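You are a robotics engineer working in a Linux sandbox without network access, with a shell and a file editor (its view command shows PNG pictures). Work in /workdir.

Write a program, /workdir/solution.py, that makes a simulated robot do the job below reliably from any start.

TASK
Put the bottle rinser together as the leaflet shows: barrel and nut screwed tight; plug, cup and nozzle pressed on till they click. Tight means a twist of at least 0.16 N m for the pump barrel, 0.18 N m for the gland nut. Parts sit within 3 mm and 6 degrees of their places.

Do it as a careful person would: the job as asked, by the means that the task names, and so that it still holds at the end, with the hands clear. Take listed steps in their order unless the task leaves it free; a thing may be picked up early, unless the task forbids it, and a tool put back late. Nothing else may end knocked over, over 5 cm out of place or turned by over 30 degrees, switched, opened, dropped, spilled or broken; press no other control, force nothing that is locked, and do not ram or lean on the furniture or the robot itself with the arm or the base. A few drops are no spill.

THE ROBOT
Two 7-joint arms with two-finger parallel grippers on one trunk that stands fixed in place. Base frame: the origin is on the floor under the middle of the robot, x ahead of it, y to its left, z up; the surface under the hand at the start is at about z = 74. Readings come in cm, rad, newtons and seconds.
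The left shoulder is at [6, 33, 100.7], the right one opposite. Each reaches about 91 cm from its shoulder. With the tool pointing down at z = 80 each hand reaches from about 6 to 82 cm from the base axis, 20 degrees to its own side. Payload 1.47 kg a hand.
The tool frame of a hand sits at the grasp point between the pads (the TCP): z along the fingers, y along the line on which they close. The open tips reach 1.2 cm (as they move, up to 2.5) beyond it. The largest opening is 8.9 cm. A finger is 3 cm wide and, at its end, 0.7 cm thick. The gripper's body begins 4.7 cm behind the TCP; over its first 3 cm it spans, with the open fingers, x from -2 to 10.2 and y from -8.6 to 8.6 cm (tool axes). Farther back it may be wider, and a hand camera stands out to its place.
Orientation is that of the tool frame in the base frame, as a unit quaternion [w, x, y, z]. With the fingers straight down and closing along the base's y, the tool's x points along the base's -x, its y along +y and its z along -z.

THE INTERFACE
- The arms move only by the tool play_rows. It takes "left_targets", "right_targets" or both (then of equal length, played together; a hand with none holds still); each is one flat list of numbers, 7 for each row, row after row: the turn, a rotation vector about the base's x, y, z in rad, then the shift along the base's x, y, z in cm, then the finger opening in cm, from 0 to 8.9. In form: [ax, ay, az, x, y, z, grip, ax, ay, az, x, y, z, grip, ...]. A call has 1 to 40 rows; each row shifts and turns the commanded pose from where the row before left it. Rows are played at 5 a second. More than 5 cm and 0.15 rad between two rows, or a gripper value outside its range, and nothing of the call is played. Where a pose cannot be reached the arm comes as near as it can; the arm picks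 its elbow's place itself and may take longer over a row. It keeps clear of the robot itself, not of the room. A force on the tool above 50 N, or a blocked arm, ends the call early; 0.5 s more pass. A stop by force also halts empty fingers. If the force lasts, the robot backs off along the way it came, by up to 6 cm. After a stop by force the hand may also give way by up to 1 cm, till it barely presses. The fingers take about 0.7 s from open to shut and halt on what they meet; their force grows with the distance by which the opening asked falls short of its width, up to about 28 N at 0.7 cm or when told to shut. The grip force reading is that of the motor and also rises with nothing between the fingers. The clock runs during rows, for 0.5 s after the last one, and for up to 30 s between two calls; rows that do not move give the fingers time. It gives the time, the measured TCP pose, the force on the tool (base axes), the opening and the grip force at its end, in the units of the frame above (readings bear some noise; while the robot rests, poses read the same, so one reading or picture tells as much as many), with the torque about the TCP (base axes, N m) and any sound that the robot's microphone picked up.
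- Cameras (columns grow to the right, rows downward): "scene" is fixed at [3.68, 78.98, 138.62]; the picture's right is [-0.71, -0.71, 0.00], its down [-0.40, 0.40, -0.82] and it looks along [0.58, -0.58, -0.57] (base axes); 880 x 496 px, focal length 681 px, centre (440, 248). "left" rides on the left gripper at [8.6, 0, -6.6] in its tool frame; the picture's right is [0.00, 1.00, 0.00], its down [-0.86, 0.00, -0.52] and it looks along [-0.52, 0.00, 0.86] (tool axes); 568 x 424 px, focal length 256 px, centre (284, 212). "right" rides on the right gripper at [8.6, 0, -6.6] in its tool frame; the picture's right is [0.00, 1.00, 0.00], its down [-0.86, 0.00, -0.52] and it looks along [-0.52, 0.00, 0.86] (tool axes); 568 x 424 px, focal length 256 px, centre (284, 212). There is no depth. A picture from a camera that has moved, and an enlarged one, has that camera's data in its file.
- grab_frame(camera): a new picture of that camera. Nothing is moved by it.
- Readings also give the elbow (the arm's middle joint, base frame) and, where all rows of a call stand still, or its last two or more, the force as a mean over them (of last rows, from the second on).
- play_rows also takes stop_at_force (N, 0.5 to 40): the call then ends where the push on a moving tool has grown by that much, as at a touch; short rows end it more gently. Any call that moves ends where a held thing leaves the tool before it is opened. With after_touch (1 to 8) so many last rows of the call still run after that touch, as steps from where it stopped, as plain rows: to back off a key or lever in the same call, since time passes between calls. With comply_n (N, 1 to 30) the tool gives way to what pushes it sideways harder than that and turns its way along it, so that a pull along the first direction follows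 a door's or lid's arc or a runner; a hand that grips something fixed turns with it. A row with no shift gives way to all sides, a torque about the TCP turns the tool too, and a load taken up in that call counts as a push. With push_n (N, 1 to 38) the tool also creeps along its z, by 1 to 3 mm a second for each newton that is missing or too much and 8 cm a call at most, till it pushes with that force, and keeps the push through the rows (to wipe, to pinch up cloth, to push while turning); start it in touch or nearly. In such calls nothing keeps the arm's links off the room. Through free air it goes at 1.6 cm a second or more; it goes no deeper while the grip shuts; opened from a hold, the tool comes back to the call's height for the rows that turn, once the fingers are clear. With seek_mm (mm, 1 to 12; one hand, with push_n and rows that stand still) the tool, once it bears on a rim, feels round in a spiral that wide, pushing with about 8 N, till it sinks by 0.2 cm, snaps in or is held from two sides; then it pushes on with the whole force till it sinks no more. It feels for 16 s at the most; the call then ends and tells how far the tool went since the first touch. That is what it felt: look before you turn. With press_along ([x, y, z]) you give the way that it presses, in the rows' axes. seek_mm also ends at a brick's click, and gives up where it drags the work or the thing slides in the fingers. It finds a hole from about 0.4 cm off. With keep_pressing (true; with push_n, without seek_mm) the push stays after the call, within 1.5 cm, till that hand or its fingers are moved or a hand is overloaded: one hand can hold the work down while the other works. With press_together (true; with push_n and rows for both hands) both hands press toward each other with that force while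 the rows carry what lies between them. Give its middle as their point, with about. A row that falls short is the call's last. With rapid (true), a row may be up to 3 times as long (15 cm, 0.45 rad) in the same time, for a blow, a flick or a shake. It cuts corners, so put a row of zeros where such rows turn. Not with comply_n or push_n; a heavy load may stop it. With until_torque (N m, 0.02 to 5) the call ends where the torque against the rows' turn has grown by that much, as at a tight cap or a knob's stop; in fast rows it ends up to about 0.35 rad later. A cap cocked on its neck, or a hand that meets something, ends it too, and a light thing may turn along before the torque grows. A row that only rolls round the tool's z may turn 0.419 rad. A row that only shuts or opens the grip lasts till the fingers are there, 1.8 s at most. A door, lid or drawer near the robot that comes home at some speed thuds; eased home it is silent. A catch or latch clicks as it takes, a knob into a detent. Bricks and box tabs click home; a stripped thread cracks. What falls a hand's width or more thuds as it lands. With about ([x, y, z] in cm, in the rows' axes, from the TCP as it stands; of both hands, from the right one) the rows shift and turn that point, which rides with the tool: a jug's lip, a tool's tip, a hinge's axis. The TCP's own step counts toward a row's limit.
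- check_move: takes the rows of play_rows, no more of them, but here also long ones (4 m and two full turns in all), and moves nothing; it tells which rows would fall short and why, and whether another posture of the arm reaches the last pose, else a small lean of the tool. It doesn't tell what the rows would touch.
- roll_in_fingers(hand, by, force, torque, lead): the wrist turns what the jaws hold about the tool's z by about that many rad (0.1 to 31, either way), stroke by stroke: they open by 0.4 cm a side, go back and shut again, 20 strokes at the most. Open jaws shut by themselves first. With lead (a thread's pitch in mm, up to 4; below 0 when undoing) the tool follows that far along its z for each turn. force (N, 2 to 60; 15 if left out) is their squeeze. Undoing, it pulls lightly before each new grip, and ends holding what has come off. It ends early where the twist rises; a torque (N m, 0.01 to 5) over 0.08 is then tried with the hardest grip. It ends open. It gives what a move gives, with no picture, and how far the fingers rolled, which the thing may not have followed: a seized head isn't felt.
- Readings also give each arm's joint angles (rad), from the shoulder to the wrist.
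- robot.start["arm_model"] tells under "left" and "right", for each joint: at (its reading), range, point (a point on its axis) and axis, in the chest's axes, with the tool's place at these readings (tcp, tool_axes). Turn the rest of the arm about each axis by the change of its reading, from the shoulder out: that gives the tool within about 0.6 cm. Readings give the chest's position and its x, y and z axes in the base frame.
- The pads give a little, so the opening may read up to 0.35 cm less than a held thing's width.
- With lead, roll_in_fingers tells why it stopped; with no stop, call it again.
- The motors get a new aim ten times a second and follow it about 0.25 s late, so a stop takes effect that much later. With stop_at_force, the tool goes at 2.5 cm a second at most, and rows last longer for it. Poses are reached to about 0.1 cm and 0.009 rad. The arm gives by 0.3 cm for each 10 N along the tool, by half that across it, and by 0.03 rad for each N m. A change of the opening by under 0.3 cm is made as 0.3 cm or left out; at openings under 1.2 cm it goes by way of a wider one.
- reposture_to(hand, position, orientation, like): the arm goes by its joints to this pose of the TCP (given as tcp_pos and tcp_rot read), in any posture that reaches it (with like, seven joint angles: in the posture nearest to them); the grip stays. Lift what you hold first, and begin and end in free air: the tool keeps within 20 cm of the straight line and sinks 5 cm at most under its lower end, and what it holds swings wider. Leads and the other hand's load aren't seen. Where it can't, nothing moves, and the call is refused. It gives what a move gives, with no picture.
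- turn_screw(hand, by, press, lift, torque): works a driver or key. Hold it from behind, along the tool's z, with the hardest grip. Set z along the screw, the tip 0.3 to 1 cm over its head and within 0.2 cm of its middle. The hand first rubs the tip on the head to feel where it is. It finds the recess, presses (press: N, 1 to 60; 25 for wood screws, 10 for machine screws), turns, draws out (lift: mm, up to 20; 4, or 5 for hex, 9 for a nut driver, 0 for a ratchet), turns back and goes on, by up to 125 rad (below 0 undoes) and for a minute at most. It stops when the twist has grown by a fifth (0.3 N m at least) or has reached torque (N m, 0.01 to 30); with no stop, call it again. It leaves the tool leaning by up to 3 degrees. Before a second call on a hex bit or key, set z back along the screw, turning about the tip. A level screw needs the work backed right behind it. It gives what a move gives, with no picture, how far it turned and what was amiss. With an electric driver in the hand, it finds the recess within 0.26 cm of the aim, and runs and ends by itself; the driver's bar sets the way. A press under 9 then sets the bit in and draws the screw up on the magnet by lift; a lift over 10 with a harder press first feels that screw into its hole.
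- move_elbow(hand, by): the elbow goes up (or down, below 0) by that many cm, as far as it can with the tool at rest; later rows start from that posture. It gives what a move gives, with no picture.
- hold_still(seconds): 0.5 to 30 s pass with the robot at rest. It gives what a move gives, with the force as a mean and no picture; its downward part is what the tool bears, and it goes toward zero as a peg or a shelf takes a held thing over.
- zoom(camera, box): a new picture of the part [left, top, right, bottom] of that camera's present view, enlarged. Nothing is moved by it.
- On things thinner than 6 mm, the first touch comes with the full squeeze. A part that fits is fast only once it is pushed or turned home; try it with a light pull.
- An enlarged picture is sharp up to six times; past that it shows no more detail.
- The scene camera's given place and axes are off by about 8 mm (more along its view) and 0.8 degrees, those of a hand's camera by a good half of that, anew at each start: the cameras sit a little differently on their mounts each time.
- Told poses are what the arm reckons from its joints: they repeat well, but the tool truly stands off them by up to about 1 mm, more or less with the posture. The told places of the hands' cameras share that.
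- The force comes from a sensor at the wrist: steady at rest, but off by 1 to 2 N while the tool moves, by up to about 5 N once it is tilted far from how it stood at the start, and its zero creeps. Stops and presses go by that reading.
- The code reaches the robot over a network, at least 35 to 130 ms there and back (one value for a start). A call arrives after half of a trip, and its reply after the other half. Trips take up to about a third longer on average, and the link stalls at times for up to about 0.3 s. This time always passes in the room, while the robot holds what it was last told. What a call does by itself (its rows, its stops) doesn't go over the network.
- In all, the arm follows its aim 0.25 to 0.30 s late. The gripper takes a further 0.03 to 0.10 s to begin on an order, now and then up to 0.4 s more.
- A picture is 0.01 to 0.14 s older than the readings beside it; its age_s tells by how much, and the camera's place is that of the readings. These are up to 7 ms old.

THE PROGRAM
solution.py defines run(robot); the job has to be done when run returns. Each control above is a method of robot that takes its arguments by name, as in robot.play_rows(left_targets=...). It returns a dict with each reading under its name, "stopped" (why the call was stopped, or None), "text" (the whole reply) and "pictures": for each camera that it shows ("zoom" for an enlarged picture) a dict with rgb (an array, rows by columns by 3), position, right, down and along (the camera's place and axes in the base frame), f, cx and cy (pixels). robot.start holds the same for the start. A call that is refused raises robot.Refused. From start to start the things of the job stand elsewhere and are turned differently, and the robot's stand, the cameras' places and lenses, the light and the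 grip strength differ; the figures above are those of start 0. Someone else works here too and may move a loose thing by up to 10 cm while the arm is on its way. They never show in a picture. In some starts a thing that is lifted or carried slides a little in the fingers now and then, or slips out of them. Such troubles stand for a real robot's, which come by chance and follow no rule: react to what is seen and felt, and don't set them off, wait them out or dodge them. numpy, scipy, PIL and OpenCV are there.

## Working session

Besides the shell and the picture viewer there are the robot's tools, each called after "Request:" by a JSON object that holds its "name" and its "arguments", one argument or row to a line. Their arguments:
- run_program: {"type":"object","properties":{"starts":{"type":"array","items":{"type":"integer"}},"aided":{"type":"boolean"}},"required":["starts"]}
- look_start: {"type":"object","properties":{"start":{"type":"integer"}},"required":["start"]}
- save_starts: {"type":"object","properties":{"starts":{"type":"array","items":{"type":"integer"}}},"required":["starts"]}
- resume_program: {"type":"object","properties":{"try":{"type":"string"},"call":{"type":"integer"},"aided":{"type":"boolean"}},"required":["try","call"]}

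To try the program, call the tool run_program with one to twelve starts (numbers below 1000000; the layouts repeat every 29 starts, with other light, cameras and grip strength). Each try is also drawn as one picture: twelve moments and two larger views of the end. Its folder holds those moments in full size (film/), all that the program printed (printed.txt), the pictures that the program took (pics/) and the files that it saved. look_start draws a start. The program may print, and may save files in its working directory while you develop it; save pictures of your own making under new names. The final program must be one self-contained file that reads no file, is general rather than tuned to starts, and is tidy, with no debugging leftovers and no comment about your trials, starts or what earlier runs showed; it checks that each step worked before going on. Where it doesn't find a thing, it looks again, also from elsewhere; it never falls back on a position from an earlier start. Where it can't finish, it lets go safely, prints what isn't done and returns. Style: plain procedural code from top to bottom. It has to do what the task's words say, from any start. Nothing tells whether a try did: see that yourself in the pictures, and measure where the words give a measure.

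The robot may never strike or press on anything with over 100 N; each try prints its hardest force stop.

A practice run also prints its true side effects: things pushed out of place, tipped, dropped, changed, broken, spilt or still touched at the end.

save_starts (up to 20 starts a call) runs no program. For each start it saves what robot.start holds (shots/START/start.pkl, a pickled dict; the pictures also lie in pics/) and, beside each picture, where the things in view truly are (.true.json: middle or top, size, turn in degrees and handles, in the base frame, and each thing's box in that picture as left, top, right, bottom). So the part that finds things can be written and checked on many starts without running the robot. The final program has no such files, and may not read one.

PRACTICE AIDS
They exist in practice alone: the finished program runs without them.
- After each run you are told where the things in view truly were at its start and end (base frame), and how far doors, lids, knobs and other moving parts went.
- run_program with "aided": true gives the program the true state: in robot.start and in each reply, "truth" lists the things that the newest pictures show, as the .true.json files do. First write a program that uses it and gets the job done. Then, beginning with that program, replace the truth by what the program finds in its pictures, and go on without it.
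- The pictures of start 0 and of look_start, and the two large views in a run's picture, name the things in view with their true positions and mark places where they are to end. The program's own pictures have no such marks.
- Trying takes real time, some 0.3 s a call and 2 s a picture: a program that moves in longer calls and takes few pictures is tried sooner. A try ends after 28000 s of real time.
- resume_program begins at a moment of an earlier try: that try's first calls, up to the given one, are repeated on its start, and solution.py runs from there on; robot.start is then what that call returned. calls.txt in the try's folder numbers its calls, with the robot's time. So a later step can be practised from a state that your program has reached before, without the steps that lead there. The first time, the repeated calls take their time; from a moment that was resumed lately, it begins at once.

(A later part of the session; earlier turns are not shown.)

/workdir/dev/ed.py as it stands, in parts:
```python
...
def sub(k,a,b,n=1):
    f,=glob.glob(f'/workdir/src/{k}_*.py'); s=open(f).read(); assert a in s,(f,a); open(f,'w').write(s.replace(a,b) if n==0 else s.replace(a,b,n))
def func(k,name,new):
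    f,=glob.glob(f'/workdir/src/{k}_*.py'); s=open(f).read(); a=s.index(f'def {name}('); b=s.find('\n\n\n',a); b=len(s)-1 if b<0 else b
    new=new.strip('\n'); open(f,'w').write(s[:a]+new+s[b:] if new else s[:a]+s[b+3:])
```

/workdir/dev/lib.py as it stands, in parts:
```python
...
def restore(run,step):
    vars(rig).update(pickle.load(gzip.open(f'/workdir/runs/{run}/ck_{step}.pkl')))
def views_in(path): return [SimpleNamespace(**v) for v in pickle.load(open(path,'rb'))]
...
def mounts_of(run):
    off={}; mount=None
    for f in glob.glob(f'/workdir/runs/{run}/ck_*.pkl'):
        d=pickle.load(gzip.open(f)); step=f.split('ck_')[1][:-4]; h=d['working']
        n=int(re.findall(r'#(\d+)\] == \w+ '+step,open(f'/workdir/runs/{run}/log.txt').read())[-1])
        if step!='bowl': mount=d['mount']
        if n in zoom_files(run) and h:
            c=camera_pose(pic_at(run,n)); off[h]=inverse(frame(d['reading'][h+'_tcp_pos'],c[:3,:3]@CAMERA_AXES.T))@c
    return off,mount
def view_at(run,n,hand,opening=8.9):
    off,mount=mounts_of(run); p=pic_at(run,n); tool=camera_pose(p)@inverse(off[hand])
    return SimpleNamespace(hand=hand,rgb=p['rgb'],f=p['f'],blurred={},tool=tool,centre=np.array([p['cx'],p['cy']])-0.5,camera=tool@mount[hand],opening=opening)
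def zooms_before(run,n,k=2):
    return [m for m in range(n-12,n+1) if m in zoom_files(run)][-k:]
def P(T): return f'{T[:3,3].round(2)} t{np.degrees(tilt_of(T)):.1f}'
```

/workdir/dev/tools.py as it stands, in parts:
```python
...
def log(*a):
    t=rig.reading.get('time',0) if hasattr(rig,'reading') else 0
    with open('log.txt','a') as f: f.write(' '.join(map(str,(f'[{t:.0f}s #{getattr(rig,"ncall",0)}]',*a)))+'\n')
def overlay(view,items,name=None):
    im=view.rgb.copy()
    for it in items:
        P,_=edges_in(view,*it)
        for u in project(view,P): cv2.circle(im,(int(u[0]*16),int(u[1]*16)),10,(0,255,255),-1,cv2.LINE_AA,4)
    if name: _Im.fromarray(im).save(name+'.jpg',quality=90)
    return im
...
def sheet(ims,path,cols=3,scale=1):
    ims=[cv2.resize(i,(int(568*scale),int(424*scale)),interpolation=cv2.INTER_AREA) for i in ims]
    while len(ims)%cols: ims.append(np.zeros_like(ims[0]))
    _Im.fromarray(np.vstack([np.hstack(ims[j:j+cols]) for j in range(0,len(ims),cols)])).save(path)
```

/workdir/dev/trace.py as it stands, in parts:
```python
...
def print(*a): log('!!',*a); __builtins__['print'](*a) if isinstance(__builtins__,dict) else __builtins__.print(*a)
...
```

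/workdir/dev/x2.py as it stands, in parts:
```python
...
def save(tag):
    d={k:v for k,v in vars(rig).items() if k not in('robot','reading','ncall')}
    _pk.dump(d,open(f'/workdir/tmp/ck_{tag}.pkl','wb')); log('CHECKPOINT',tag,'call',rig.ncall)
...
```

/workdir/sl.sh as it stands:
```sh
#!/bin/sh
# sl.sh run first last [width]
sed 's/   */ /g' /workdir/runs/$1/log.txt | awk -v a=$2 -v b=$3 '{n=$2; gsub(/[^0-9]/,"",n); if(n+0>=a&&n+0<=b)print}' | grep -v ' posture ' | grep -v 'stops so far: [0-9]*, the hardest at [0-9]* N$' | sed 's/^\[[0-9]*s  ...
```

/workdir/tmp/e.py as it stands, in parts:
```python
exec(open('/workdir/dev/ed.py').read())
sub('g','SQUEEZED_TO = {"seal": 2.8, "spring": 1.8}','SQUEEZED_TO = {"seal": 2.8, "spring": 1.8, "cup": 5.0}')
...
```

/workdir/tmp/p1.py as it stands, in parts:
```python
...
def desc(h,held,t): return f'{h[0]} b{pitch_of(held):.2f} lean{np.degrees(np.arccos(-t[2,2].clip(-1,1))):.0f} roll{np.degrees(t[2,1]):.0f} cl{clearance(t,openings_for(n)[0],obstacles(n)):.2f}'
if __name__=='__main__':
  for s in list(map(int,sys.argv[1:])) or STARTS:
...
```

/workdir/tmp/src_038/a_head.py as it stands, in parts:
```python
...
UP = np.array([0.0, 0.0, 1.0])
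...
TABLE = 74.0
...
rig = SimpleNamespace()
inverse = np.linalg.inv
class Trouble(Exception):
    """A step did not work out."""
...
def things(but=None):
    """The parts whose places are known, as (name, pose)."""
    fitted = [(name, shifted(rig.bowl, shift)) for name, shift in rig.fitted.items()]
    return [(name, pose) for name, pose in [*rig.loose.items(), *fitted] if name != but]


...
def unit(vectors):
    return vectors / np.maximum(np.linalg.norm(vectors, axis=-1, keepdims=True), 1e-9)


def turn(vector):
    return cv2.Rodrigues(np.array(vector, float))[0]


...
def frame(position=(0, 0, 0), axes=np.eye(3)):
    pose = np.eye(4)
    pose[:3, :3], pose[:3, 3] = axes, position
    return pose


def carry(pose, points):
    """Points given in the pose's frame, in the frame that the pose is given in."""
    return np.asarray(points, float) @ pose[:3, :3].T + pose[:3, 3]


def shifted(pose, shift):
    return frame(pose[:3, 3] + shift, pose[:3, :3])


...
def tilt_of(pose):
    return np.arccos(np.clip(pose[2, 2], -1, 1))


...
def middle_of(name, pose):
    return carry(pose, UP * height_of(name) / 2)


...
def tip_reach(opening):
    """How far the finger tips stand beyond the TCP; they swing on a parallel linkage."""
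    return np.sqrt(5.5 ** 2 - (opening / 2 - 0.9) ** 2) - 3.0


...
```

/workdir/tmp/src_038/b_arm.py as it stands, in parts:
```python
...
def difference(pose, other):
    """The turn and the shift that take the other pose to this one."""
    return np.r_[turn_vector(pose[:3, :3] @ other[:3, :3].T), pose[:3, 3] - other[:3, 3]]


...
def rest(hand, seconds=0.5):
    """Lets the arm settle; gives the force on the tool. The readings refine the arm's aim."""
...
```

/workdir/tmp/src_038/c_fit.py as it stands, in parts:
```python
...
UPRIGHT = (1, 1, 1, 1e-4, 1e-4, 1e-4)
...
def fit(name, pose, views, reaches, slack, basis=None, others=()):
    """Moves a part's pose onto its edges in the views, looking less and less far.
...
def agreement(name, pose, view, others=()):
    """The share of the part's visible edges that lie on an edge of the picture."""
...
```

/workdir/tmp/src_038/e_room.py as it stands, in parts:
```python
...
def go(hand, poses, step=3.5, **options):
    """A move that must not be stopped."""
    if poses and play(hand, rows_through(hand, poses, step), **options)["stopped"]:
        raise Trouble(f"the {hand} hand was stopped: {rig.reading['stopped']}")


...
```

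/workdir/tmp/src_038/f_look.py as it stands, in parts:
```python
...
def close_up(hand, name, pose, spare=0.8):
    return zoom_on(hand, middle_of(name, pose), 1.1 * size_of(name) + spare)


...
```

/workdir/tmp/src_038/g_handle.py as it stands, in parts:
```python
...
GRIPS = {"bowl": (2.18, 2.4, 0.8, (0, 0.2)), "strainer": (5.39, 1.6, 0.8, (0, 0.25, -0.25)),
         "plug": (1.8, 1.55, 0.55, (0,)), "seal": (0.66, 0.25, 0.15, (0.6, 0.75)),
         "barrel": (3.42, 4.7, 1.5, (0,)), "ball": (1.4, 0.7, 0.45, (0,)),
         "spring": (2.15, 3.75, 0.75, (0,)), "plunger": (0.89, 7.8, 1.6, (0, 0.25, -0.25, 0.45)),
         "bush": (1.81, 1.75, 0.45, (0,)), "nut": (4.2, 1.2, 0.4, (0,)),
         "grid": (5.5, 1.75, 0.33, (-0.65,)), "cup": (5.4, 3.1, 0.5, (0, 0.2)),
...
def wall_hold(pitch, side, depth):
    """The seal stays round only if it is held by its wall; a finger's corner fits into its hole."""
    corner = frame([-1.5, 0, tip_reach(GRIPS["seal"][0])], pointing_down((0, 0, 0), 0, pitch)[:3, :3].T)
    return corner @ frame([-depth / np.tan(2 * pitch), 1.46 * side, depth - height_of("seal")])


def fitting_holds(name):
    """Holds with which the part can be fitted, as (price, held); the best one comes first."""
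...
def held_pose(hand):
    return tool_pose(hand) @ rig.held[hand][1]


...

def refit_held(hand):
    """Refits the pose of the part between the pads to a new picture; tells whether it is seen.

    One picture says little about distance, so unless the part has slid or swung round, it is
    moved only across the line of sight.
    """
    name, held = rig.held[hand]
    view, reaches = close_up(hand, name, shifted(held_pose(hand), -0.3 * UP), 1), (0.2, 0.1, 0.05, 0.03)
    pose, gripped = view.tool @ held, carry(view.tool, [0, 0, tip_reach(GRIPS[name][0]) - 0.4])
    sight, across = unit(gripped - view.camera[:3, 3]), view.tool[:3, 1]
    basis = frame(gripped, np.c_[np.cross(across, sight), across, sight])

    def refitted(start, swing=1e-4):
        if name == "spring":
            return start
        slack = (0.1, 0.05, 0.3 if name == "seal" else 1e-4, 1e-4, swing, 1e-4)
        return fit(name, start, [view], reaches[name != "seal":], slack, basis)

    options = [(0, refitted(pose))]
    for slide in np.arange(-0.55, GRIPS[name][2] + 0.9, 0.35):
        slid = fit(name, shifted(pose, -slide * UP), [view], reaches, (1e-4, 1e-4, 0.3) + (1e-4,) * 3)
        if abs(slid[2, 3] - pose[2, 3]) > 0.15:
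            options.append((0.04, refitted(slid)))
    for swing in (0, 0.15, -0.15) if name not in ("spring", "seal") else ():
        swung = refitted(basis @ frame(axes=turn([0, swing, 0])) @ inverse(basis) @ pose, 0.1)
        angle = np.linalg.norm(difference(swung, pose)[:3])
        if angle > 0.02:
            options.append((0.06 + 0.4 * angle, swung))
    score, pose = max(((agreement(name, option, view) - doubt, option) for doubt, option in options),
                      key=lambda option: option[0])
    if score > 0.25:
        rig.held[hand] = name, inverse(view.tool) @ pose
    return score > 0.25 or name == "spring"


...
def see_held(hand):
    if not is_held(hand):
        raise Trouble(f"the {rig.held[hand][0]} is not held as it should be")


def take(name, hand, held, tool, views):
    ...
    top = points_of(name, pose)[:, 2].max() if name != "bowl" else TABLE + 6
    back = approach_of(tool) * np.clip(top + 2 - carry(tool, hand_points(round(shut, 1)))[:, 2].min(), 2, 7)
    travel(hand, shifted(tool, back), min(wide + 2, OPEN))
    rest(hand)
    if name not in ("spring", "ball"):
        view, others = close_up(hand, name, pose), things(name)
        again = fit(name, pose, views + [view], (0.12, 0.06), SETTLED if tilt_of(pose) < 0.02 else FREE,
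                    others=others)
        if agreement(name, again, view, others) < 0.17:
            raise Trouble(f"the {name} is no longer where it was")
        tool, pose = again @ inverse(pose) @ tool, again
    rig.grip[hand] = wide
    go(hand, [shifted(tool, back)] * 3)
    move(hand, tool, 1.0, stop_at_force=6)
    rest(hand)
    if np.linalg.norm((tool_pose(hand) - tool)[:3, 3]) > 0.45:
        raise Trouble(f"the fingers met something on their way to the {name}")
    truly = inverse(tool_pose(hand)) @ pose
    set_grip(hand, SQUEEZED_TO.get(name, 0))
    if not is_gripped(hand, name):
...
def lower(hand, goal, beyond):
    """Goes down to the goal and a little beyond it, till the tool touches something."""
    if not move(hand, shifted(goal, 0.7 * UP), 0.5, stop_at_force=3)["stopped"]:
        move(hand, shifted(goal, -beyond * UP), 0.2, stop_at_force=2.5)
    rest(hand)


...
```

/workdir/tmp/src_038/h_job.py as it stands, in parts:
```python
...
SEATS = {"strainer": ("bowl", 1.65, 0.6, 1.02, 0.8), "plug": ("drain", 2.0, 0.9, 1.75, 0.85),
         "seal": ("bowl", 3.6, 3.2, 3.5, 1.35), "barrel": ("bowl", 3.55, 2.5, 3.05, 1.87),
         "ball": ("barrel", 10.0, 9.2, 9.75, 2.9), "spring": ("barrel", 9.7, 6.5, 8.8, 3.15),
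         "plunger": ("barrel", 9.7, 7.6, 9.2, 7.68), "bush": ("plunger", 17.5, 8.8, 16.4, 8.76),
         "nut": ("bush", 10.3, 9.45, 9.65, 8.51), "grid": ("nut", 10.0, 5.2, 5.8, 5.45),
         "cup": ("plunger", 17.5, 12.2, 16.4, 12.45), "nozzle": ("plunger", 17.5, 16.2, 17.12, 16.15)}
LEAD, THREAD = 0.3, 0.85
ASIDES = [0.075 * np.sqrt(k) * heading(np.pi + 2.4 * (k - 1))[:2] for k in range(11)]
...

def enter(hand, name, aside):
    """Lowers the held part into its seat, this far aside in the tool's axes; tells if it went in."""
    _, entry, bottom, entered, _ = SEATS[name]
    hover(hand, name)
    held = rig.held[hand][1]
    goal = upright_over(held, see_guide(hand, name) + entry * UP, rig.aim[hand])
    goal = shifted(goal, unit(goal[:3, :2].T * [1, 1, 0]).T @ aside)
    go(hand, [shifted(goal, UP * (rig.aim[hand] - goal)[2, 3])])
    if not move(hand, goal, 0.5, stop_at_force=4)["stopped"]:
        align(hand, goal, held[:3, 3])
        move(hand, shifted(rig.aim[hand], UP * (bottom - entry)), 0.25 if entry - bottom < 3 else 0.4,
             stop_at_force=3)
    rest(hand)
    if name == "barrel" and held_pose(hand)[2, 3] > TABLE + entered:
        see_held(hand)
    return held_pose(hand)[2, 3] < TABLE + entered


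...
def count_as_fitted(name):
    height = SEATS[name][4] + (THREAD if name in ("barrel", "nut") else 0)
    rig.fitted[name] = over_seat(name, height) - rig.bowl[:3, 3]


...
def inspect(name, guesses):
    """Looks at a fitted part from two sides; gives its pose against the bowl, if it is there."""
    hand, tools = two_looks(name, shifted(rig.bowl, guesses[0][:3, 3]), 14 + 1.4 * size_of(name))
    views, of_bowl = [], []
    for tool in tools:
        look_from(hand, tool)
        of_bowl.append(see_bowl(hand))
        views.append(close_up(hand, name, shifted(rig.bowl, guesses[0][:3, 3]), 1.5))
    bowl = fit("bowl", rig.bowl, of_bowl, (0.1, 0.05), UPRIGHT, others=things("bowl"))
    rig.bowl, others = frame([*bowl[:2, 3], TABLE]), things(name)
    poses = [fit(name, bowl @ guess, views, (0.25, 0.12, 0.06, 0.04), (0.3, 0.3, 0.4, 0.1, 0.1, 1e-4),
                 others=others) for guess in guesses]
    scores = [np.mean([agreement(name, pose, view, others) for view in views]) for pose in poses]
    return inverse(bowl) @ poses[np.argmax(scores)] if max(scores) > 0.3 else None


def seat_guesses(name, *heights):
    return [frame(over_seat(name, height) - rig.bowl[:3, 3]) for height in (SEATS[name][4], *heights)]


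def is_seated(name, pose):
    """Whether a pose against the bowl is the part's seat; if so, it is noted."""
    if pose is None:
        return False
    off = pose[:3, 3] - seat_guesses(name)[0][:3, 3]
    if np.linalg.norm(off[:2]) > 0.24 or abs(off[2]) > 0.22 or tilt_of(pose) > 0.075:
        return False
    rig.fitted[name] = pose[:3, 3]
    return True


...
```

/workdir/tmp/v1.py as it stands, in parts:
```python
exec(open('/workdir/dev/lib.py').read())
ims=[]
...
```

View /workdir/tmp/a.png

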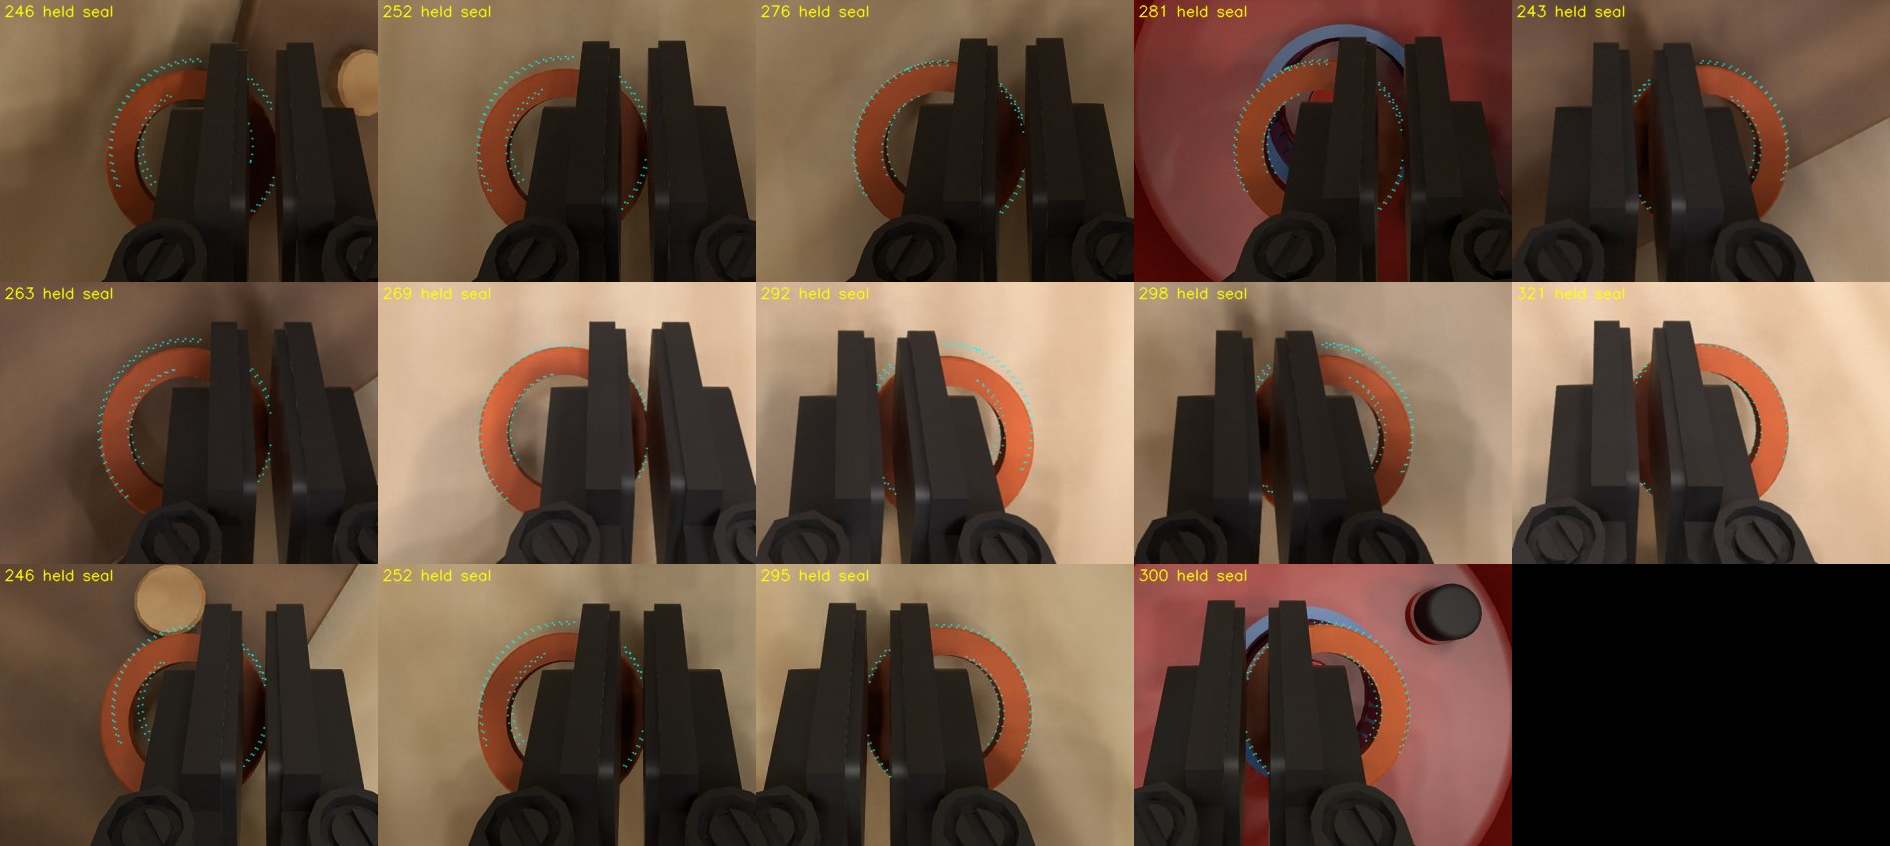

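```bash
cd /workdir && cat > tmp/hs.py <<'E'
exec(open('/workdir/dev/lib.py').read())
def cases(pattern):
    for d in sorted(glob.glob('/workdir/runs/'+pattern)):
        run=d.split('/')[-1]; last=None
        for l in open(d+'/log.txt'):
            m=re.search(r'take seal (\w+) pitch ([\d.]+).*\[\S+ (\S+) \S+\]',l)
            if m: last=(m[1],wall_hold(float(m[2]),np.sign(float(m[3])),0.4))
            m=re.search(r'#(\d+)\] +held seal gap ([\d.]+).*agree \[(.*)\]',l)
            if m and m[3] and float(m[2])>0.3: yield run,int(m[1]),last[0],last[1],float(m[2]),max(map(float,m[3].split()))
if __name__=='__main__':
  ims=[]
  for run,n,hand,held,gap,old in cases('03[78]_*'):
    try: view=view_at(run,n,hand,gap)
    except Exception as e: print(run,n,'skip',repr(e)); continue
    name='seal'; reaches=(0.2,0.1,0.05,0.03)
    pose, gripped = view.tool @ held, carry(view.tool, [0, 0, tip_reach(GRIPS[name][0]) - 0.4])
    sight, across = unit(gripped - view.camera[:3, 3]), view.tool[:3, 1]
    basis = frame(gripped, np.c_[np.cross(across, sight), across, sight])
    out=[]
    for sw in (1e-4,0.15):
        opts=[fit(name,shifted(pose,off*basis[:3,0]),[view],(0.1,0.05,0.03),(0.1,0.05,0.3,1e-4,sw,1e-4),basis) for off in np.arange(-0.45,0.5,0.15)]
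        sc=[agreement(name,o,view) for o in opts]; b=opts[np.argmax(sc)]
        d=basis[:3,:3].T@(middle_of(name,b)-middle_of(name,pose))
        out.append(f'{max(sc):.2f} {d.round(2)} up {(middle_of(name,b)-middle_of(name,pose))[2]:.2f} sw {np.degrees(np.linalg.norm(difference(b,pose)[:3])):.0f}')
    print(run,n,old,'|',' | '.join(out))
E
python3 tmp/hs.py
```

```text
037_start1 246 0.49 | 0.70 [-0.08 -0.03 -0.06] up 0.06 sw 0 | 0.71 [-0.07 -0.03 -0.06] up 0.06 sw 3
037_start1 251 0.6 | 0.76 [-0.08 -0.03 -0.06] up 0.06 sw 0 | 0.77 [-0.08 -0.03 -0.06] up 0.06 sw 2
037_start10 262 0.53 | 0.71 [-0.11 -0.02 -0.07] up 0.07 sw 0 | 0.70 [-0.11 -0.02 -0.07] up 0.07 sw 1
037_start10 267 0.73 | 0.76 [-0.1  -0.02 -0.08] up 0.08 sw 0 | 0.78 [-0.09 -0.02 -0.08] up 0.08 sw 1
037_start11 254 0.63 | 0.74 [-0.1  -0.01 -0.02] up 0.02 sw 0 | 0.74 [-0.1  -0.01 -0.02] up 0.02 sw 1
037_start11 259 0.75 | 0.76 [-0.1  -0.01 -0.01] up 0.01 sw 0 | 0.76 [-0.1  -0.01 -0.01] up 0.01 sw 1
037_start12 333 0.67 | 0.68 [-0.02  0.01 -0.12] up 0.12 sw 0 | 0.71 [-0.03  0.02 -0.09] up 0.09 sw 4
037_start12 338 0.76 | 0.74 [-0.02  0.01 -0.12] up 0.12 sw 0 | 0.74 [-0.03  0.02 -0.07] up 0.07 sw 4
037_start4 254 0.16 | 0.60 [-0.16 -0.04 -0.23] up 0.24 sw 0 | 0.59 [-0.16 -0.04 -0.22] up 0.24 sw 1
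037_start4 260 0.29 | 0.60 [-0.11 -0.04 -0.15] up 0.16 sw 0 | 0.60 [-0.11 -0.04 -0.15] up 0.16 sw 0
037_start4 283 0.43 | 0.59 [-0.09 -0.03 -0.22] up 0.22 sw 0 | 0.58 [-0.08 -0.03 -0.18] up 0.19 sw 3
037_start4 288 0.44 | 0.54 [-0.1  -0.02 -0.22] up 0.23 sw 0 | 0.51 [-0.09 -0.03 -0.17] up 0.18 sw 2
037_start5 251 0.73 | 0.73 [-0.   -0.01 -0.07] up 0.07 sw 0 | 0.73 [-0.   -0.01 -0.07] up 0.07 sw 0
037_start5 256 0.79 | 0.79 [-0.   -0.01 -0.07] up 0.07 sw 0 | 0.79 [-0.   -0.01 -0.05] up 0.05 sw 1
037_start7 247 0.42 | 0.61 [-0.24  0.01  0.01] up 0.13 sw 0 | 0.61 [-0.24  0.01  0.01] up 0.13 sw 1
037_start7 252 0.66 | 0.65 [-0.25  0.01  0.03] up 0.01 sw 0 | 0.65 [-0.25  0.    0.02] up 0.02 sw 3
037_start8 240 0.67 | 0.69 [-0.09 -0.   -0.13] up 0.12 sw 0 | 0.70 [-0.09 -0.   -0.12] up 0.10 sw 3
037_start8 248 0.69 | 0.68 [-0.11 -0.   -0.12] up 0.14 sw 0 | 0.69 [-0.1 -0.  -0.1] up 0.12 sw 4
037_start8 271 0.68 | 0.70 [-0.14 -0.    0.04] up -0.00 sw 0 | 0.70 [-0.14 -0.01  0.04] up -0.01 sw 0
037_start8 276 0.71 | 0.69 [-0.12 -0.01  0.01] up 0.02 sw 0 | 0.69 [-0.12 -0.01  0.01] up 0.01 sw 0
037_start9 239 0.18 | 0.61 [-0.11 -0.02 -0.12] up 0.11 sw 0 | 0.60 [-0.11 -0.02 -0.1 ] up 0.09 sw 1
037_start9 245 0.17 | 0.68 [-0.12 -0.02 -0.12] up 0.12 sw 0 | 0.69 [-0.12 -0.01 -0.13] up 0.12 sw 1
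037_start9 264 0.7 | 0.70 [-0.06  0.01  0.  ] up 0.01 sw 0 | 0.70 [-0.06  0.01  0.01] up -0.00 sw 2
037_start9 269 0.68 | 0.70 [-0.07  0.01  0.  ] up 0.01 sw 0 | 0.69 [-0.07  0.01  0.  ] up 0.01 sw 2
038_start13 245 0.6 | 0.67 [-0.09 -0.04 -0.1 ] up 0.11 sw 0 | 0.67 [-0.09 -0.03 -0.12] up 0.13 sw 2
038_start13 250 0.64 | 0.69 [-0.1  -0.04 -0.09] up 0.09 sw 0 | 0.68 [-0.1  -0.02 -0.14] up 0.15 sw 1
038_start14 243 0.4 | 0.69 [-0.12  0.01 -0.05] up 0.05 sw 0 | 0.69 [-0.12  0.01 -0.05] up 0.05 sw 1
038_start14 263 0.28 | 0.63 [-0.18 -0.02 -0.14] up 0.14 sw 0 | 0.64 [-0.18 -0.02 -0.16] up 0.17 sw 3
038_start14 269 0.67 | 0.75 [-0.15 -0.03 -0.1 ] up 0.10 sw 0 | 0.75 [-0.15 -0.03 -0.1 ] up 0.10 sw 0
038_start14 292 0.18 | 0.77 [-0.26  0.    0.05] up -0.00 sw 0 | 0.77 [-0.26  0.01  0.06] up -0.01 sw 1
038_start14 298 0.18 | 0.75 [-0.24  0.01  0.07] up -0.03 sw 0 | 0.74 [-0.24 -0.    0.04] up -0.00 sw 3
038_start14 321 0.79 | 0.78 [-0.12  0.01 -0.06] up 0.06 sw 0 | 0.78 [-0.11  0.01 -0.06] up 0.06 sw 1
038_start14 387 0.81 | 0.81 [-0.09 -0.   -0.08] up 0.10 sw 0 | 0.81 [-0.09 -0.   -0.08] up 0.10 sw 0
038_start14 392 0.7 | 0.70 [-0.1  -0.   -0.09] up 0.11 sw 0 | 0.70 [-0.1 -0.  -0.1] up 0.11 sw 0
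038_start15 246 0.22 | 0.69 [-0.24 -0.01 -0.04] up 0.04 sw 0 | 0.69 [-0.24 -0.01 -0.03] up 0.03 sw 1
038_start15 252 0.19 | 0.77 [-0.22 -0.01 -0.02] up 0.02 sw 0 | 0.77 [-0.22 -0.01 -0.02] up 0.03 sw 2
038_start15 295 0.71 | 0.81 [-0.11  0.    0.04] up -0.04 sw 0 | 0.81 [-0.11  0.    0.04] up -0.04 sw 1
038_start15 300 0.68 | 0.73 [-0.11  0.    0.05] up -0.05 sw 0 | 0.76 [-0.11  0.    0.05] up -0.05 sw 1
038_start16 248 0.67 | 0.68 [-0.02 -0.02 -0.06] up 0.06 sw 0 | 0.68 [-0.01 -0.02 -0.07] up 0.07 sw 0
038_start16 253 0.7 | 0.69 [-0.02 -0.02 -0.06] up 0.06 sw 0 | 0.69 [-0.01 -0.02 -0.07] up 0.07 sw 1
038_start17 249 0.56 | 0.60 [-0.1  -0.03 -0.2 ] up 0.21 sw 0 | 0.59 [-0.1  -0.03 -0.2 ] up 0.20 sw 1
038_start17 254 0.59 | 0.57 [-0.1  -0.02 -0.2 ] up 0.20 sw 0 | 0.57 [-0.1  -0.03 -0.19] up 0.19 sw 1
038_start18 244 0.53 | 0.55 [-0.09 -0.01 -0.18] up 0.19 sw 0 | 0.57 [-0.09 -0.   -0.2 ] up 0.21 sw 4
038_start18 249 0.63 | 0.58 [-0.11 -0.01 -0.17] up 0.17 sw 0 | 0.62 [-0.1  -0.   -0.21] up 0.21 sw 4
038_start19 264 0.59 | 0.71 [-0.15  0.    0.04] up -0.04 sw 0 | 0.70 [-0.15  0.    0.04] up -0.03 sw 0
038_start19 269 0.66 | 0.71 [-0.16  0.    0.06] up -0.05 sw 0 | 0.71 [-0.16  0.    0.06] up -0.05 sw 0
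038_start3 238 0.68 | 0.75 [-0.1   0.02 -0.15] up 0.18 sw 0 | 0.75 [-0.1   0.02 -0.14] up 0.17 sw 4
038_start6 246 0.52 | 0.36 [-0.11 -0.01 -0.02] up 0.06 sw 0 | 0.37 [-0.1  -0.01 -0.03] up 0.06 sw 2
038_start6 251 0.6 | 0.47 [-0.12 -0.01 -0.01] up 0.01 sw 0 | 0.49 [-0.07 -0.   -0.11] up 0.11 sw 3
038_start9 246 0.21 | 0.63 [-0.08 -0.01 -0.11] up 0.10 sw 0 | 0.65 [-0.08 -0.01 -0.1 ] up 0.10 sw 2
038_start9 252 0.19 | 0.68 [-0.08 -0.01 -0.1 ] up 0.10 sw 0 | 0.71 [-0.08 -0.01 -0.09] up 0.09 sw 2
038_start9 276 0.69 | 0.68 [-0.09 -0.01 -0.14] up 0.15 sw 0 | 0.69 [-0.08 -0.02 -0.09] up 0.10 sw 4
038_start9 281 0.6 | 0.59 [-0.1  -0.   -0.16] up 0.17 sw 0 | 0.59 [-0.09 -0.01 -0.11] up 0.12 sw 4
```

```bash
cd /workdir && cat > tmp/v1.py <<'E'
exec(open('/workdir/dev/lib.py').read())
ims=[]
for run,n,hand,sl in (('038_start14',426,'left',(1.25,1.5)),('038_start14',431,'left',(1.25,1.5)),('038_start14',441,'left',(1.25,1.5))):
    v=view_at(run,n,hand,3.29); held=fitting_holds('barrel')[0][1]
    for s in np.arange(0.9,1.9,0.05):
        p=shifted(v.tool@held,-s*UP); gripped = carry(v.tool, [0, 0, tip_reach(3.42) - 0.4])
        sight, across = unit(gripped - v.camera[:3, 3]), v.tool[:3, 1]
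        basis = frame(gripped, np.c_[np.cross(across, sight), across, sight])
        q=fit('barrel',p,[v],(0.1,0.05,0.03),(0.1,0.05,1e-4,1e-4,1e-4,1e-4),basis)
        print(f'{s:.2f}:{agreement("barrel",p,v):.2f}/{agreement("barrel",q,v):.2f}{(inverse(v.tool)@q-held)[[0,2],3].round(2)}',end=' ')
    print()
    for s in sl: ims.append(overlay(v,[('barrel',shifted(v.tool@held,-s*UP))]))
ims=ims[0::2]+ims[1::2]
sheet(ims,'/workdir/tmp/a.png',3,1)
E
python3 tmp/v1.py
```

```text
0.90:0.23/0.28[0.  0.9] 0.95:0.25/0.29[-0.    0.95] 1.00:0.26/0.29[-0.01  0.99] 1.05:0.25/0.28[0.   1.05] 1.10:0.25/0.29[0.  1.1] 1.15:0.26/0.41[0.05 1.19] 1.20:0.30/0.42[0.02 1.22] 1.25:0.35/0.47[0.04 1.29] 1.30:0.42/0.48[0.01 1.31] 1.35:0.45/0.51[0.01 1.36] 1.40:0.44/0.51[-0.01  1.39] 1.45:0.45/0.49[-0.02  1.43] 1.50:0.46/0.46[0.  1.5] 1.55:0.40/0.48[-0.03  1.52] 1.60:0.37/0.42[-0.   1.6] 1.65:0.36/0.43[-0.03  1.62] 1.70:0.31/0.42[-0.04  1.66] 1.75:0.27/0.41[-0.05  1.7 ] 1.80:0.24/0.32[-0.03  1.77] 1.85:0.23/0.29[-0.02  1.83] 
0.90:0.23/0.30[0.02 0.92] 0.95:0.26/0.31[0.   0.95] 1.00:0.25/0.31[-0.02  0.98] 1.05:0.24/0.30[0.02 1.06] 1.10:0.25/0.40[0.05 1.15] 1.15:0.27/0.42[0.04 1.19] 1.20:0.32/0.44[0.02 1.22] 1.25:0.37/0.52[0.04 1.29] 1.30:0.43/0.53[0.03 1.32] 1.35:0.45/0.53[0.01 1.35] 1.40:0.44/0.52[-0.01  1.39] 1.45:0.47/0.52[0.   1.45] 1.50:0.47/0.52[-0.    1.49] 1.55:0.38/0.53[-0.03  1.52] 1.60:0.35/0.43[-0.    1.59] 1.65:0.34/0.43[-0.02  1.62] 1.70:0.30/0.41[-0.02  1.67] 1.75:0.27/0.40[-0.04  1.71] 1.80:0.26/0.33[0.  1.8] 1.85:0.26/0.32[-0.    1.84] 
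0.90:0.34/0.36[0.01 0.91] 0.95:0.35/0.36[-0.01  0.94] 1.00:0.36/0.37[-0.01  1.  ] 1.05:0.35/0.37[-0.01  1.04] 1.10:0.34/0.36[0.01 1.12] 1.15:0.36/0.47[0.04 1.19] 1.20:0.40/0.51[0.03 1.23] 1.25:0.46/0.55[0.03 1.28] 1.30:0.52/0.54[0.  1.3] 1.35:0.53/0.56[0.01 1.37] 1.40:0.54/0.56[-0.   1.4] 1.45:0.58/0.59[-0.01  1.44] 1.50:0.56/0.61[-0.03  1.48] 1.55:0.43/0.62[-0.05  1.51] 1.60:0.41/0.42[-0.01  1.6 ] 1.65:0.40/0.42[-0.01  1.64] 1.70:0.36/0.40[-0.03  1.68] 1.75:0.34/0.36[-0.01  1.75] 1.80:0.34/0.35[-0.01  1.8 ] 1.85:0.34/0.35[-0.02  1.83] 
```

View /workdir/tmp/a.png

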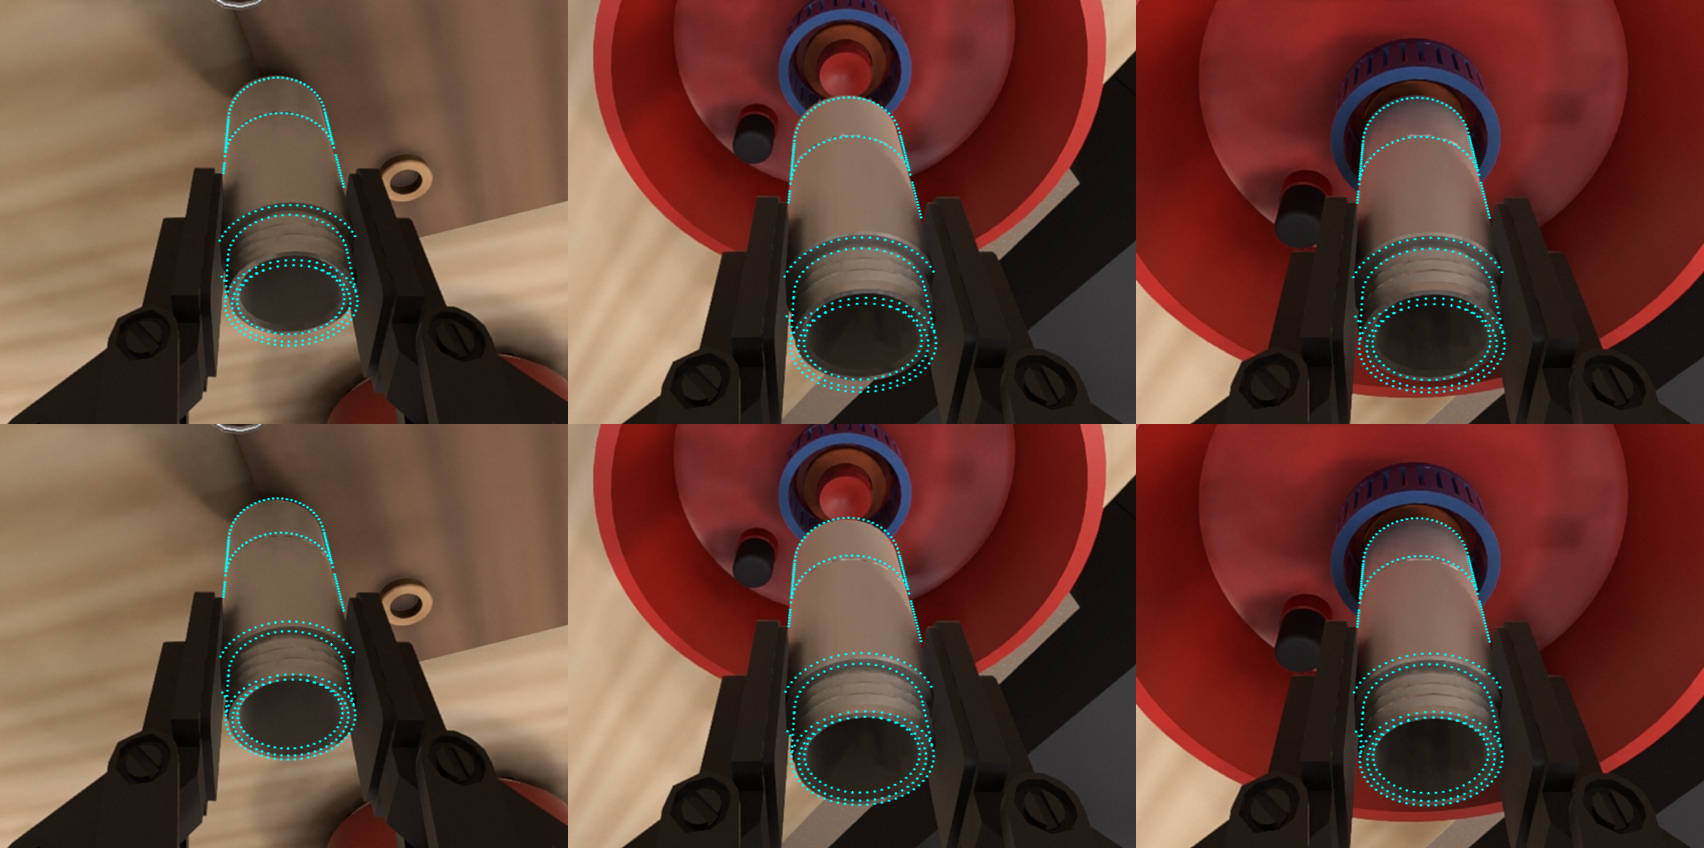

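```bash
cd /workdir && ./sl.sh 038_start17 880 940 | grep -E 'inspect|press|enter|guide'; python3 - <<'E'
import glob
from PIL import Image
fs=sorted(glob.glob('/workdir/runs/038_start17/dbg/*check_cup*'))+sorted(glob.glob('/workdir/runs/038_start18/dbg/*check_nozzle*'))
ims=[Image.open(f) for f in fs][:16]; c=4; r=(len(ims)+c-1)//c; S=Image.new('RGB',(378*c,282*r))
for k,i in enumerate(ims): S.paste(i,(378*(k%c),282*(k//c)))
S.save('/workdir/tmp/a.png')
E
```

```text
[#885] enter cup [0. 0.] True [-0.03 -0.01 12.58] t0.3 F [0.0 0.3 0.6]
[#893] press True -0.16
[#904] inspect cup [0.20 -0.16 12.43] t0.4 [0.74 0.70] true [0.0 -0.1 12.5]
[#919] press True -0.01
[#928] inspect cup [0.38 0.04 12.30] t5.4 [0.37 0.32] true [0.1 0.0 12.5]
[#939] inspect cup [0.07 0.02 12.39] t0.4 [0.69 0.75] true [0.1 0.0 12.5]
[#939] == press_on nozzle cpu 57
```

View /workdir/tmp/a.png

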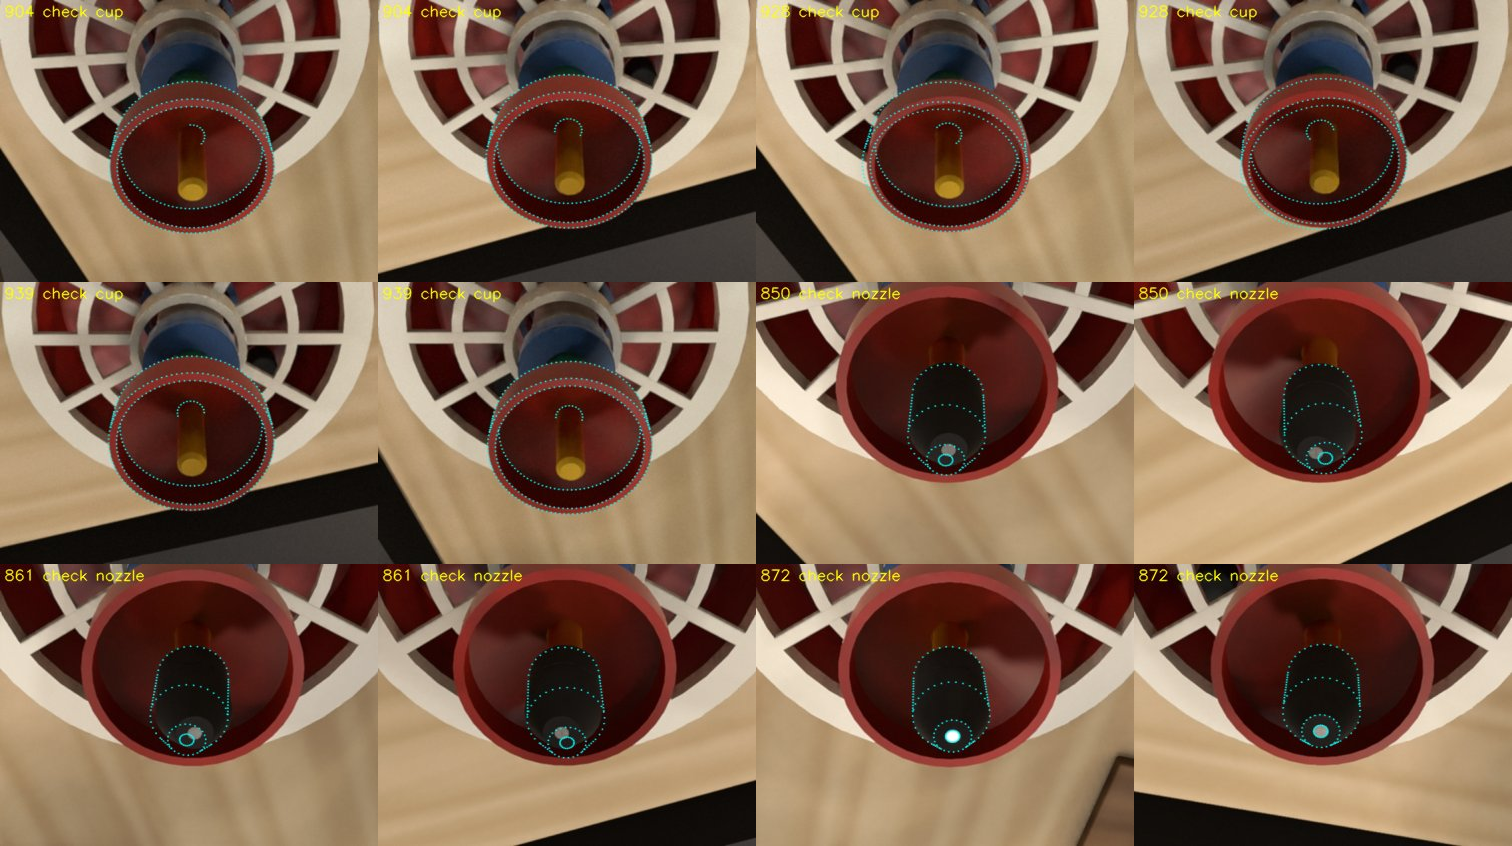

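```bash
cd /workdir && cat dev/ed.py && cat > tmp/e1.py <<'E'
exec(open('/workdir/dev/ed.py').read())
func('g','refit_held','''def refit_held(hand):
    """Refits the pose of the part between the pads to a new picture; tells whether it is seen.

    One picture says little about distance, so unless the part has slid or swung round, it is
    moved only across the line of sight.
    """
    name, held = rig.held[hand]
    view = close_up(hand, name, shifted(held_pose(hand), -0.3 * UP), 1)
    pose, gripped = view.tool @ held, carry(view.tool, [0, 0, tip_reach(GRIPS[name][0]) - 0.4])
    sight, across = unit(gripped - view.camera[:3, 3]), view.tool[:3, 1]
    basis = frame(gripped, np.c_[np.cross(across, sight), across, sight])

    def refitted(start, swing=1e-4):
        slack = (0.1, 0.05, 0.3 if name == "seal" else 1e-4, 1e-4, swing, 1e-4)
        return start if name == "spring" else fit(name, start, [view], (0.1, 0.05, 0.03), slack, basis)

    options = [(0, refitted(pose))]
    if name == "seal":
        options += [(0, refitted(shifted(pose, off * basis[:3, 0]))) for off in (-0.45, -0.3, -0.15, 0.15, 0.3)]
    for slide in np.arange(-0.55, GRIPS[name][2] + 0.9, 0.17) if name != "seal" else ():
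        slid = fit(name, shifted(pose, -slide * UP), [view], (0.1, 0.05, 0.03), (1e-4, 1e-4, 0.3) + (1e-4,) * 3)
        if abs(slid[2, 3] - pose[2, 3]) > 0.15:
            options.append((0.04, refitted(slid)))
    for swing in (0, 0.15, -0.15) if name not in ("spring", "seal") else ():
        swung = refitted(basis @ frame(axes=turn([0, swing, 0])) @ inverse(basis) @ pose, 0.1)
        angle = np.linalg.norm(difference(swung, pose)[:3])
        if angle > 0.02:
            options.append((0.06 + 0.4 * angle, swung))
    score, pose = max(((agreement(name, option, view) - doubt, option) for doubt, option in options),
                      key=lambda option: option[0])
    if score > 0.25:
        rig.held[hand] = name, inverse(view.tool) @ pose
    return score > 0.25 or name == "spring"
''')
sub('g','''        if agreement(name, again, view, others) < 0.17:
            raise Trouble(f"the {name} is no longer where it was")
        tool, pose = again @ inverse(pose) @ tool, again
''','''        if agreement(name, again, view, others) < 0.35:
            again = fit(name, again, [view], (0.2, 0.1, 0.05), (0.15, 0.15) + (1e-4,) * 4, view.camera, others)
        if agreement(name, again, view, others) > 0.19:
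            tool, pose = again @ inverse(pose) @ tool, again
        elif rig.mishaps % 4 < 3:
            raise Trouble(f"the {name} is no longer where it was")
''')
sub('h','''    if name == "barrel" and held_pose(hand)[2, 3] > TABLE + entered:
        see_held(hand)
    return held_pose(hand)[2, 3] < TABLE + entered
''','''    return held_pose(hand)[2, 3] < TABLE + entered or name in SCREWED and has_caught(hand, name)
''')
sub('h','''def enter(hand, name, aside):''','''def has_caught(hand, name):
    """Whether a part that seems to stand too high is on its thread, so that the bowl rises with it."""
    down = rig.aim[hand]
    go(hand, [shifted(down, UP)], 0.4)
    rest(hand)
    view, others = close_up(hand, "bowl", rig.bowl, 0), things("bowl") + [(name, held_pose(hand))]
    poses = [fit("bowl", shifted(rig.bowl, lift * UP), [view], (0.3, 0.15, 0.07), UPRIGHT, others=others)
             for lift in (0, 1)]
    caught = max(poses, key=lambda pose: agreement("bowl", pose, view, others))[2, 3] > TABLE + 0.5
    if caught:
        lower(hand, down, 0.2)
    return caught


def enter(hand, name, aside):''')
sub('h','''LEAD, THREAD = 0.3, 0.85''','''SCREWED, LEAD, THREAD = ("barrel", "nut"), 0.3, 0.85''')
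sub('h','''(THREAD if name in ("barrel", "nut") else 0)''','''(THREAD if name in SCREWED else 0)''')
sub('h','''    poses = [fit(name, bowl @ guess, views, (0.25, 0.12, 0.06, 0.04), (0.3, 0.3, 0.4, 0.1, 0.1, 1e-4),
                 others=others) for guess in guesses]
''','''    reaches, slack = (0.25, 0.12, 0.06, 0.04), (0.3, 0.3, 0.4, 0.1, 0.1, 1e-4)
    poses = [fit(name, bowl @ guess, views, reaches, slack, others=others) for guess in guesses]
    upright = fit(name, bowl @ guesses[0], views, reaches[:3], slack[:3] + (1e-4,) * 3, others=others)
    poses += [fit(name, start, views, reaches[2:], slack, others=others) for start in (upright, bowl @ guesses[0])]
''')
sub('h','''    if np.linalg.norm(off[:2]) > 0.24 or abs(off[2]) > 0.22 or tilt_of(pose) > 0.075:''','''    play_left = 0.45 if name in rig.clicked else 0.24
    if np.linalg.norm(off[:2]) > play_left or abs(off[2]) > 0.22 or tilt_of(pose) > 0.075:''')
sub('h','play_left','leeway',0)
E
python3 tmp/e1.py && cat > tmp/q6.py <<'E'
exec(open('/workdir/dev/lib.py').read())
import time
# inspections
for run,name,hand,calls in (('038_start18','nozzle','right',(850,861,872)),('038_start17','cup','right',(904,928,939))):
    restore(run,name); count_as_fitted(name)
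    for n in calls:
        z=zooms_before(run,n,4); vs=[view_at(run,k,hand) for k in z]; it=iter(vs)
        two_looks=lambda *a:(hand,(0,0)); look_from=lambda *a:None; close_up=lambda *a:next(it)
        p=inspect(name,seat_guesses(name,SEATS[name][4]+0.65)); print(run,n,None if p is None else P(p),[round(agreement(name,rig.bowl@p,v,things(name)),2) for v in vs[1::2]] if p is not None else '')
# slid barrel
restore('038_start14','barrel')
for n in (426,431,441):
    v=view_at('038_start14',n,'left',3.29); h0=fitting_holds('barrel')[0][1]; rig.held['left']=('barrel',h0); close_up=lambda *a:v; tool_pose=lambda h:v.tool
    t=time.process_time(); r=refit_held('left'); print(n,r,(rig.held['left'][1]-h0)[:3,3].round(2),round(time.process_time()-t,2))
E
python3 tmp/q6.py
```

```text
import glob
def sub(k,a,b,n=1):
    f,=glob.glob(f'/workdir/src/{k}_*.py'); s=open(f).read(); assert a in s,(f,a); open(f,'w').write(s.replace(a,b) if n==0 else s.replace(a,b,n))
def func(k,name,new):
    f,=glob.glob(f'/workdir/src/{k}_*.py'); s=open(f).read(); a=s.index(f'def {name}('); b=s.find('\n\n\n',a); b=len(s)-1 if b<0 else b
    new=new.strip('\n'); open(f,'w').write(s[:a]+new+s[b:] if new else s[:a]+s[b+3:])
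038_start18 850 [ 0.05  0.03 16.17] t1.7 [0.27, 0.23]
038_start18 861 [ 0.1   0.06 16.2 ] t1.5 [0.21, 0.27]
038_start18 872 [ 0.02  0.1  16.49] t0.8 [0.29, 0.44]
038_start17 904 [ 0.05 -0.16 12.23] t0.6 [0.29, 0.26]
038_start17 928 [ 0.07 -0.08 12.25] t0.6 [0.36, 0.33]
038_start17 939 [ 0.08 -0.1  12.25] t0.6 [0.3, 0.33]
426 True [ 0.01 -0.03  1.33] 0.69
431 True [ 0.02 -0.03  1.33] 0.65
441 True [-0.02 -0.01  1.45] 0.68
```

```bash
cd /workdir && sed -i "s/'nozzle','right'/'nozzle','left'/; s/'cup','right'/'cup','left'/" tmp/q6.py && python3 tmp/q6.py | head -6; cat runs/038_start18/pics/$(ls runs/038_start18/pics | grep zoom.json | tail -1) | cut -c1-400
```

```text
038_start18 850 None 
038_start18 861 None 
038_start18 872 None 
{"position": [45.8, 2.15, 104.92], "right": [0.205, -0.9787, 0.0003], "down": [-0.8384, -0.1754, 0.5161], "along": [-0.5051, -0.106, -0.8566], "f": 1067.6, "cx": 288.0, "cy": 215.1, "age_s": 0.042}Traceback (most recent call last):
  File "/workdir/tmp/q6.py", line 9, in <module>
    p=inspect(name,seat_guesses(name,SEATS[name][4]+0.65)); print(run,n,None if p is None else P(p),[round(agreement(name,rig.bowl@p,v,things(name)),2) for v in vs[1::2]] if p is not None else '')
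  File "src/h_job.py", line 156, in inspect
    of_bowl.append(see_bowl(hand))
                   ~~~~~~~~^^^^^^
  File "src/f_look.py", line 175, in see_bowl
    wide = zoom_on(hand, rig.bowl[:3, 3], 40)
  File "src/c_fit.py", line 30, in zoom_on
    return view_of(hand, call("zoom", camera=hand, box=box.tolist())["pictures"]["zoom"])
                         ~~~~^^^^^^^^^^^^^^^^^^^^^^^^^^^^^^^^^^^^^^^
  File "src/b_arm.py", line 5, in call
    reply = getattr(rig.robot, control)(**arguments)
                    ^^^^^^^^^
AttributeError: 'types.SimpleNamespace' object has no attribute 'robot'
```

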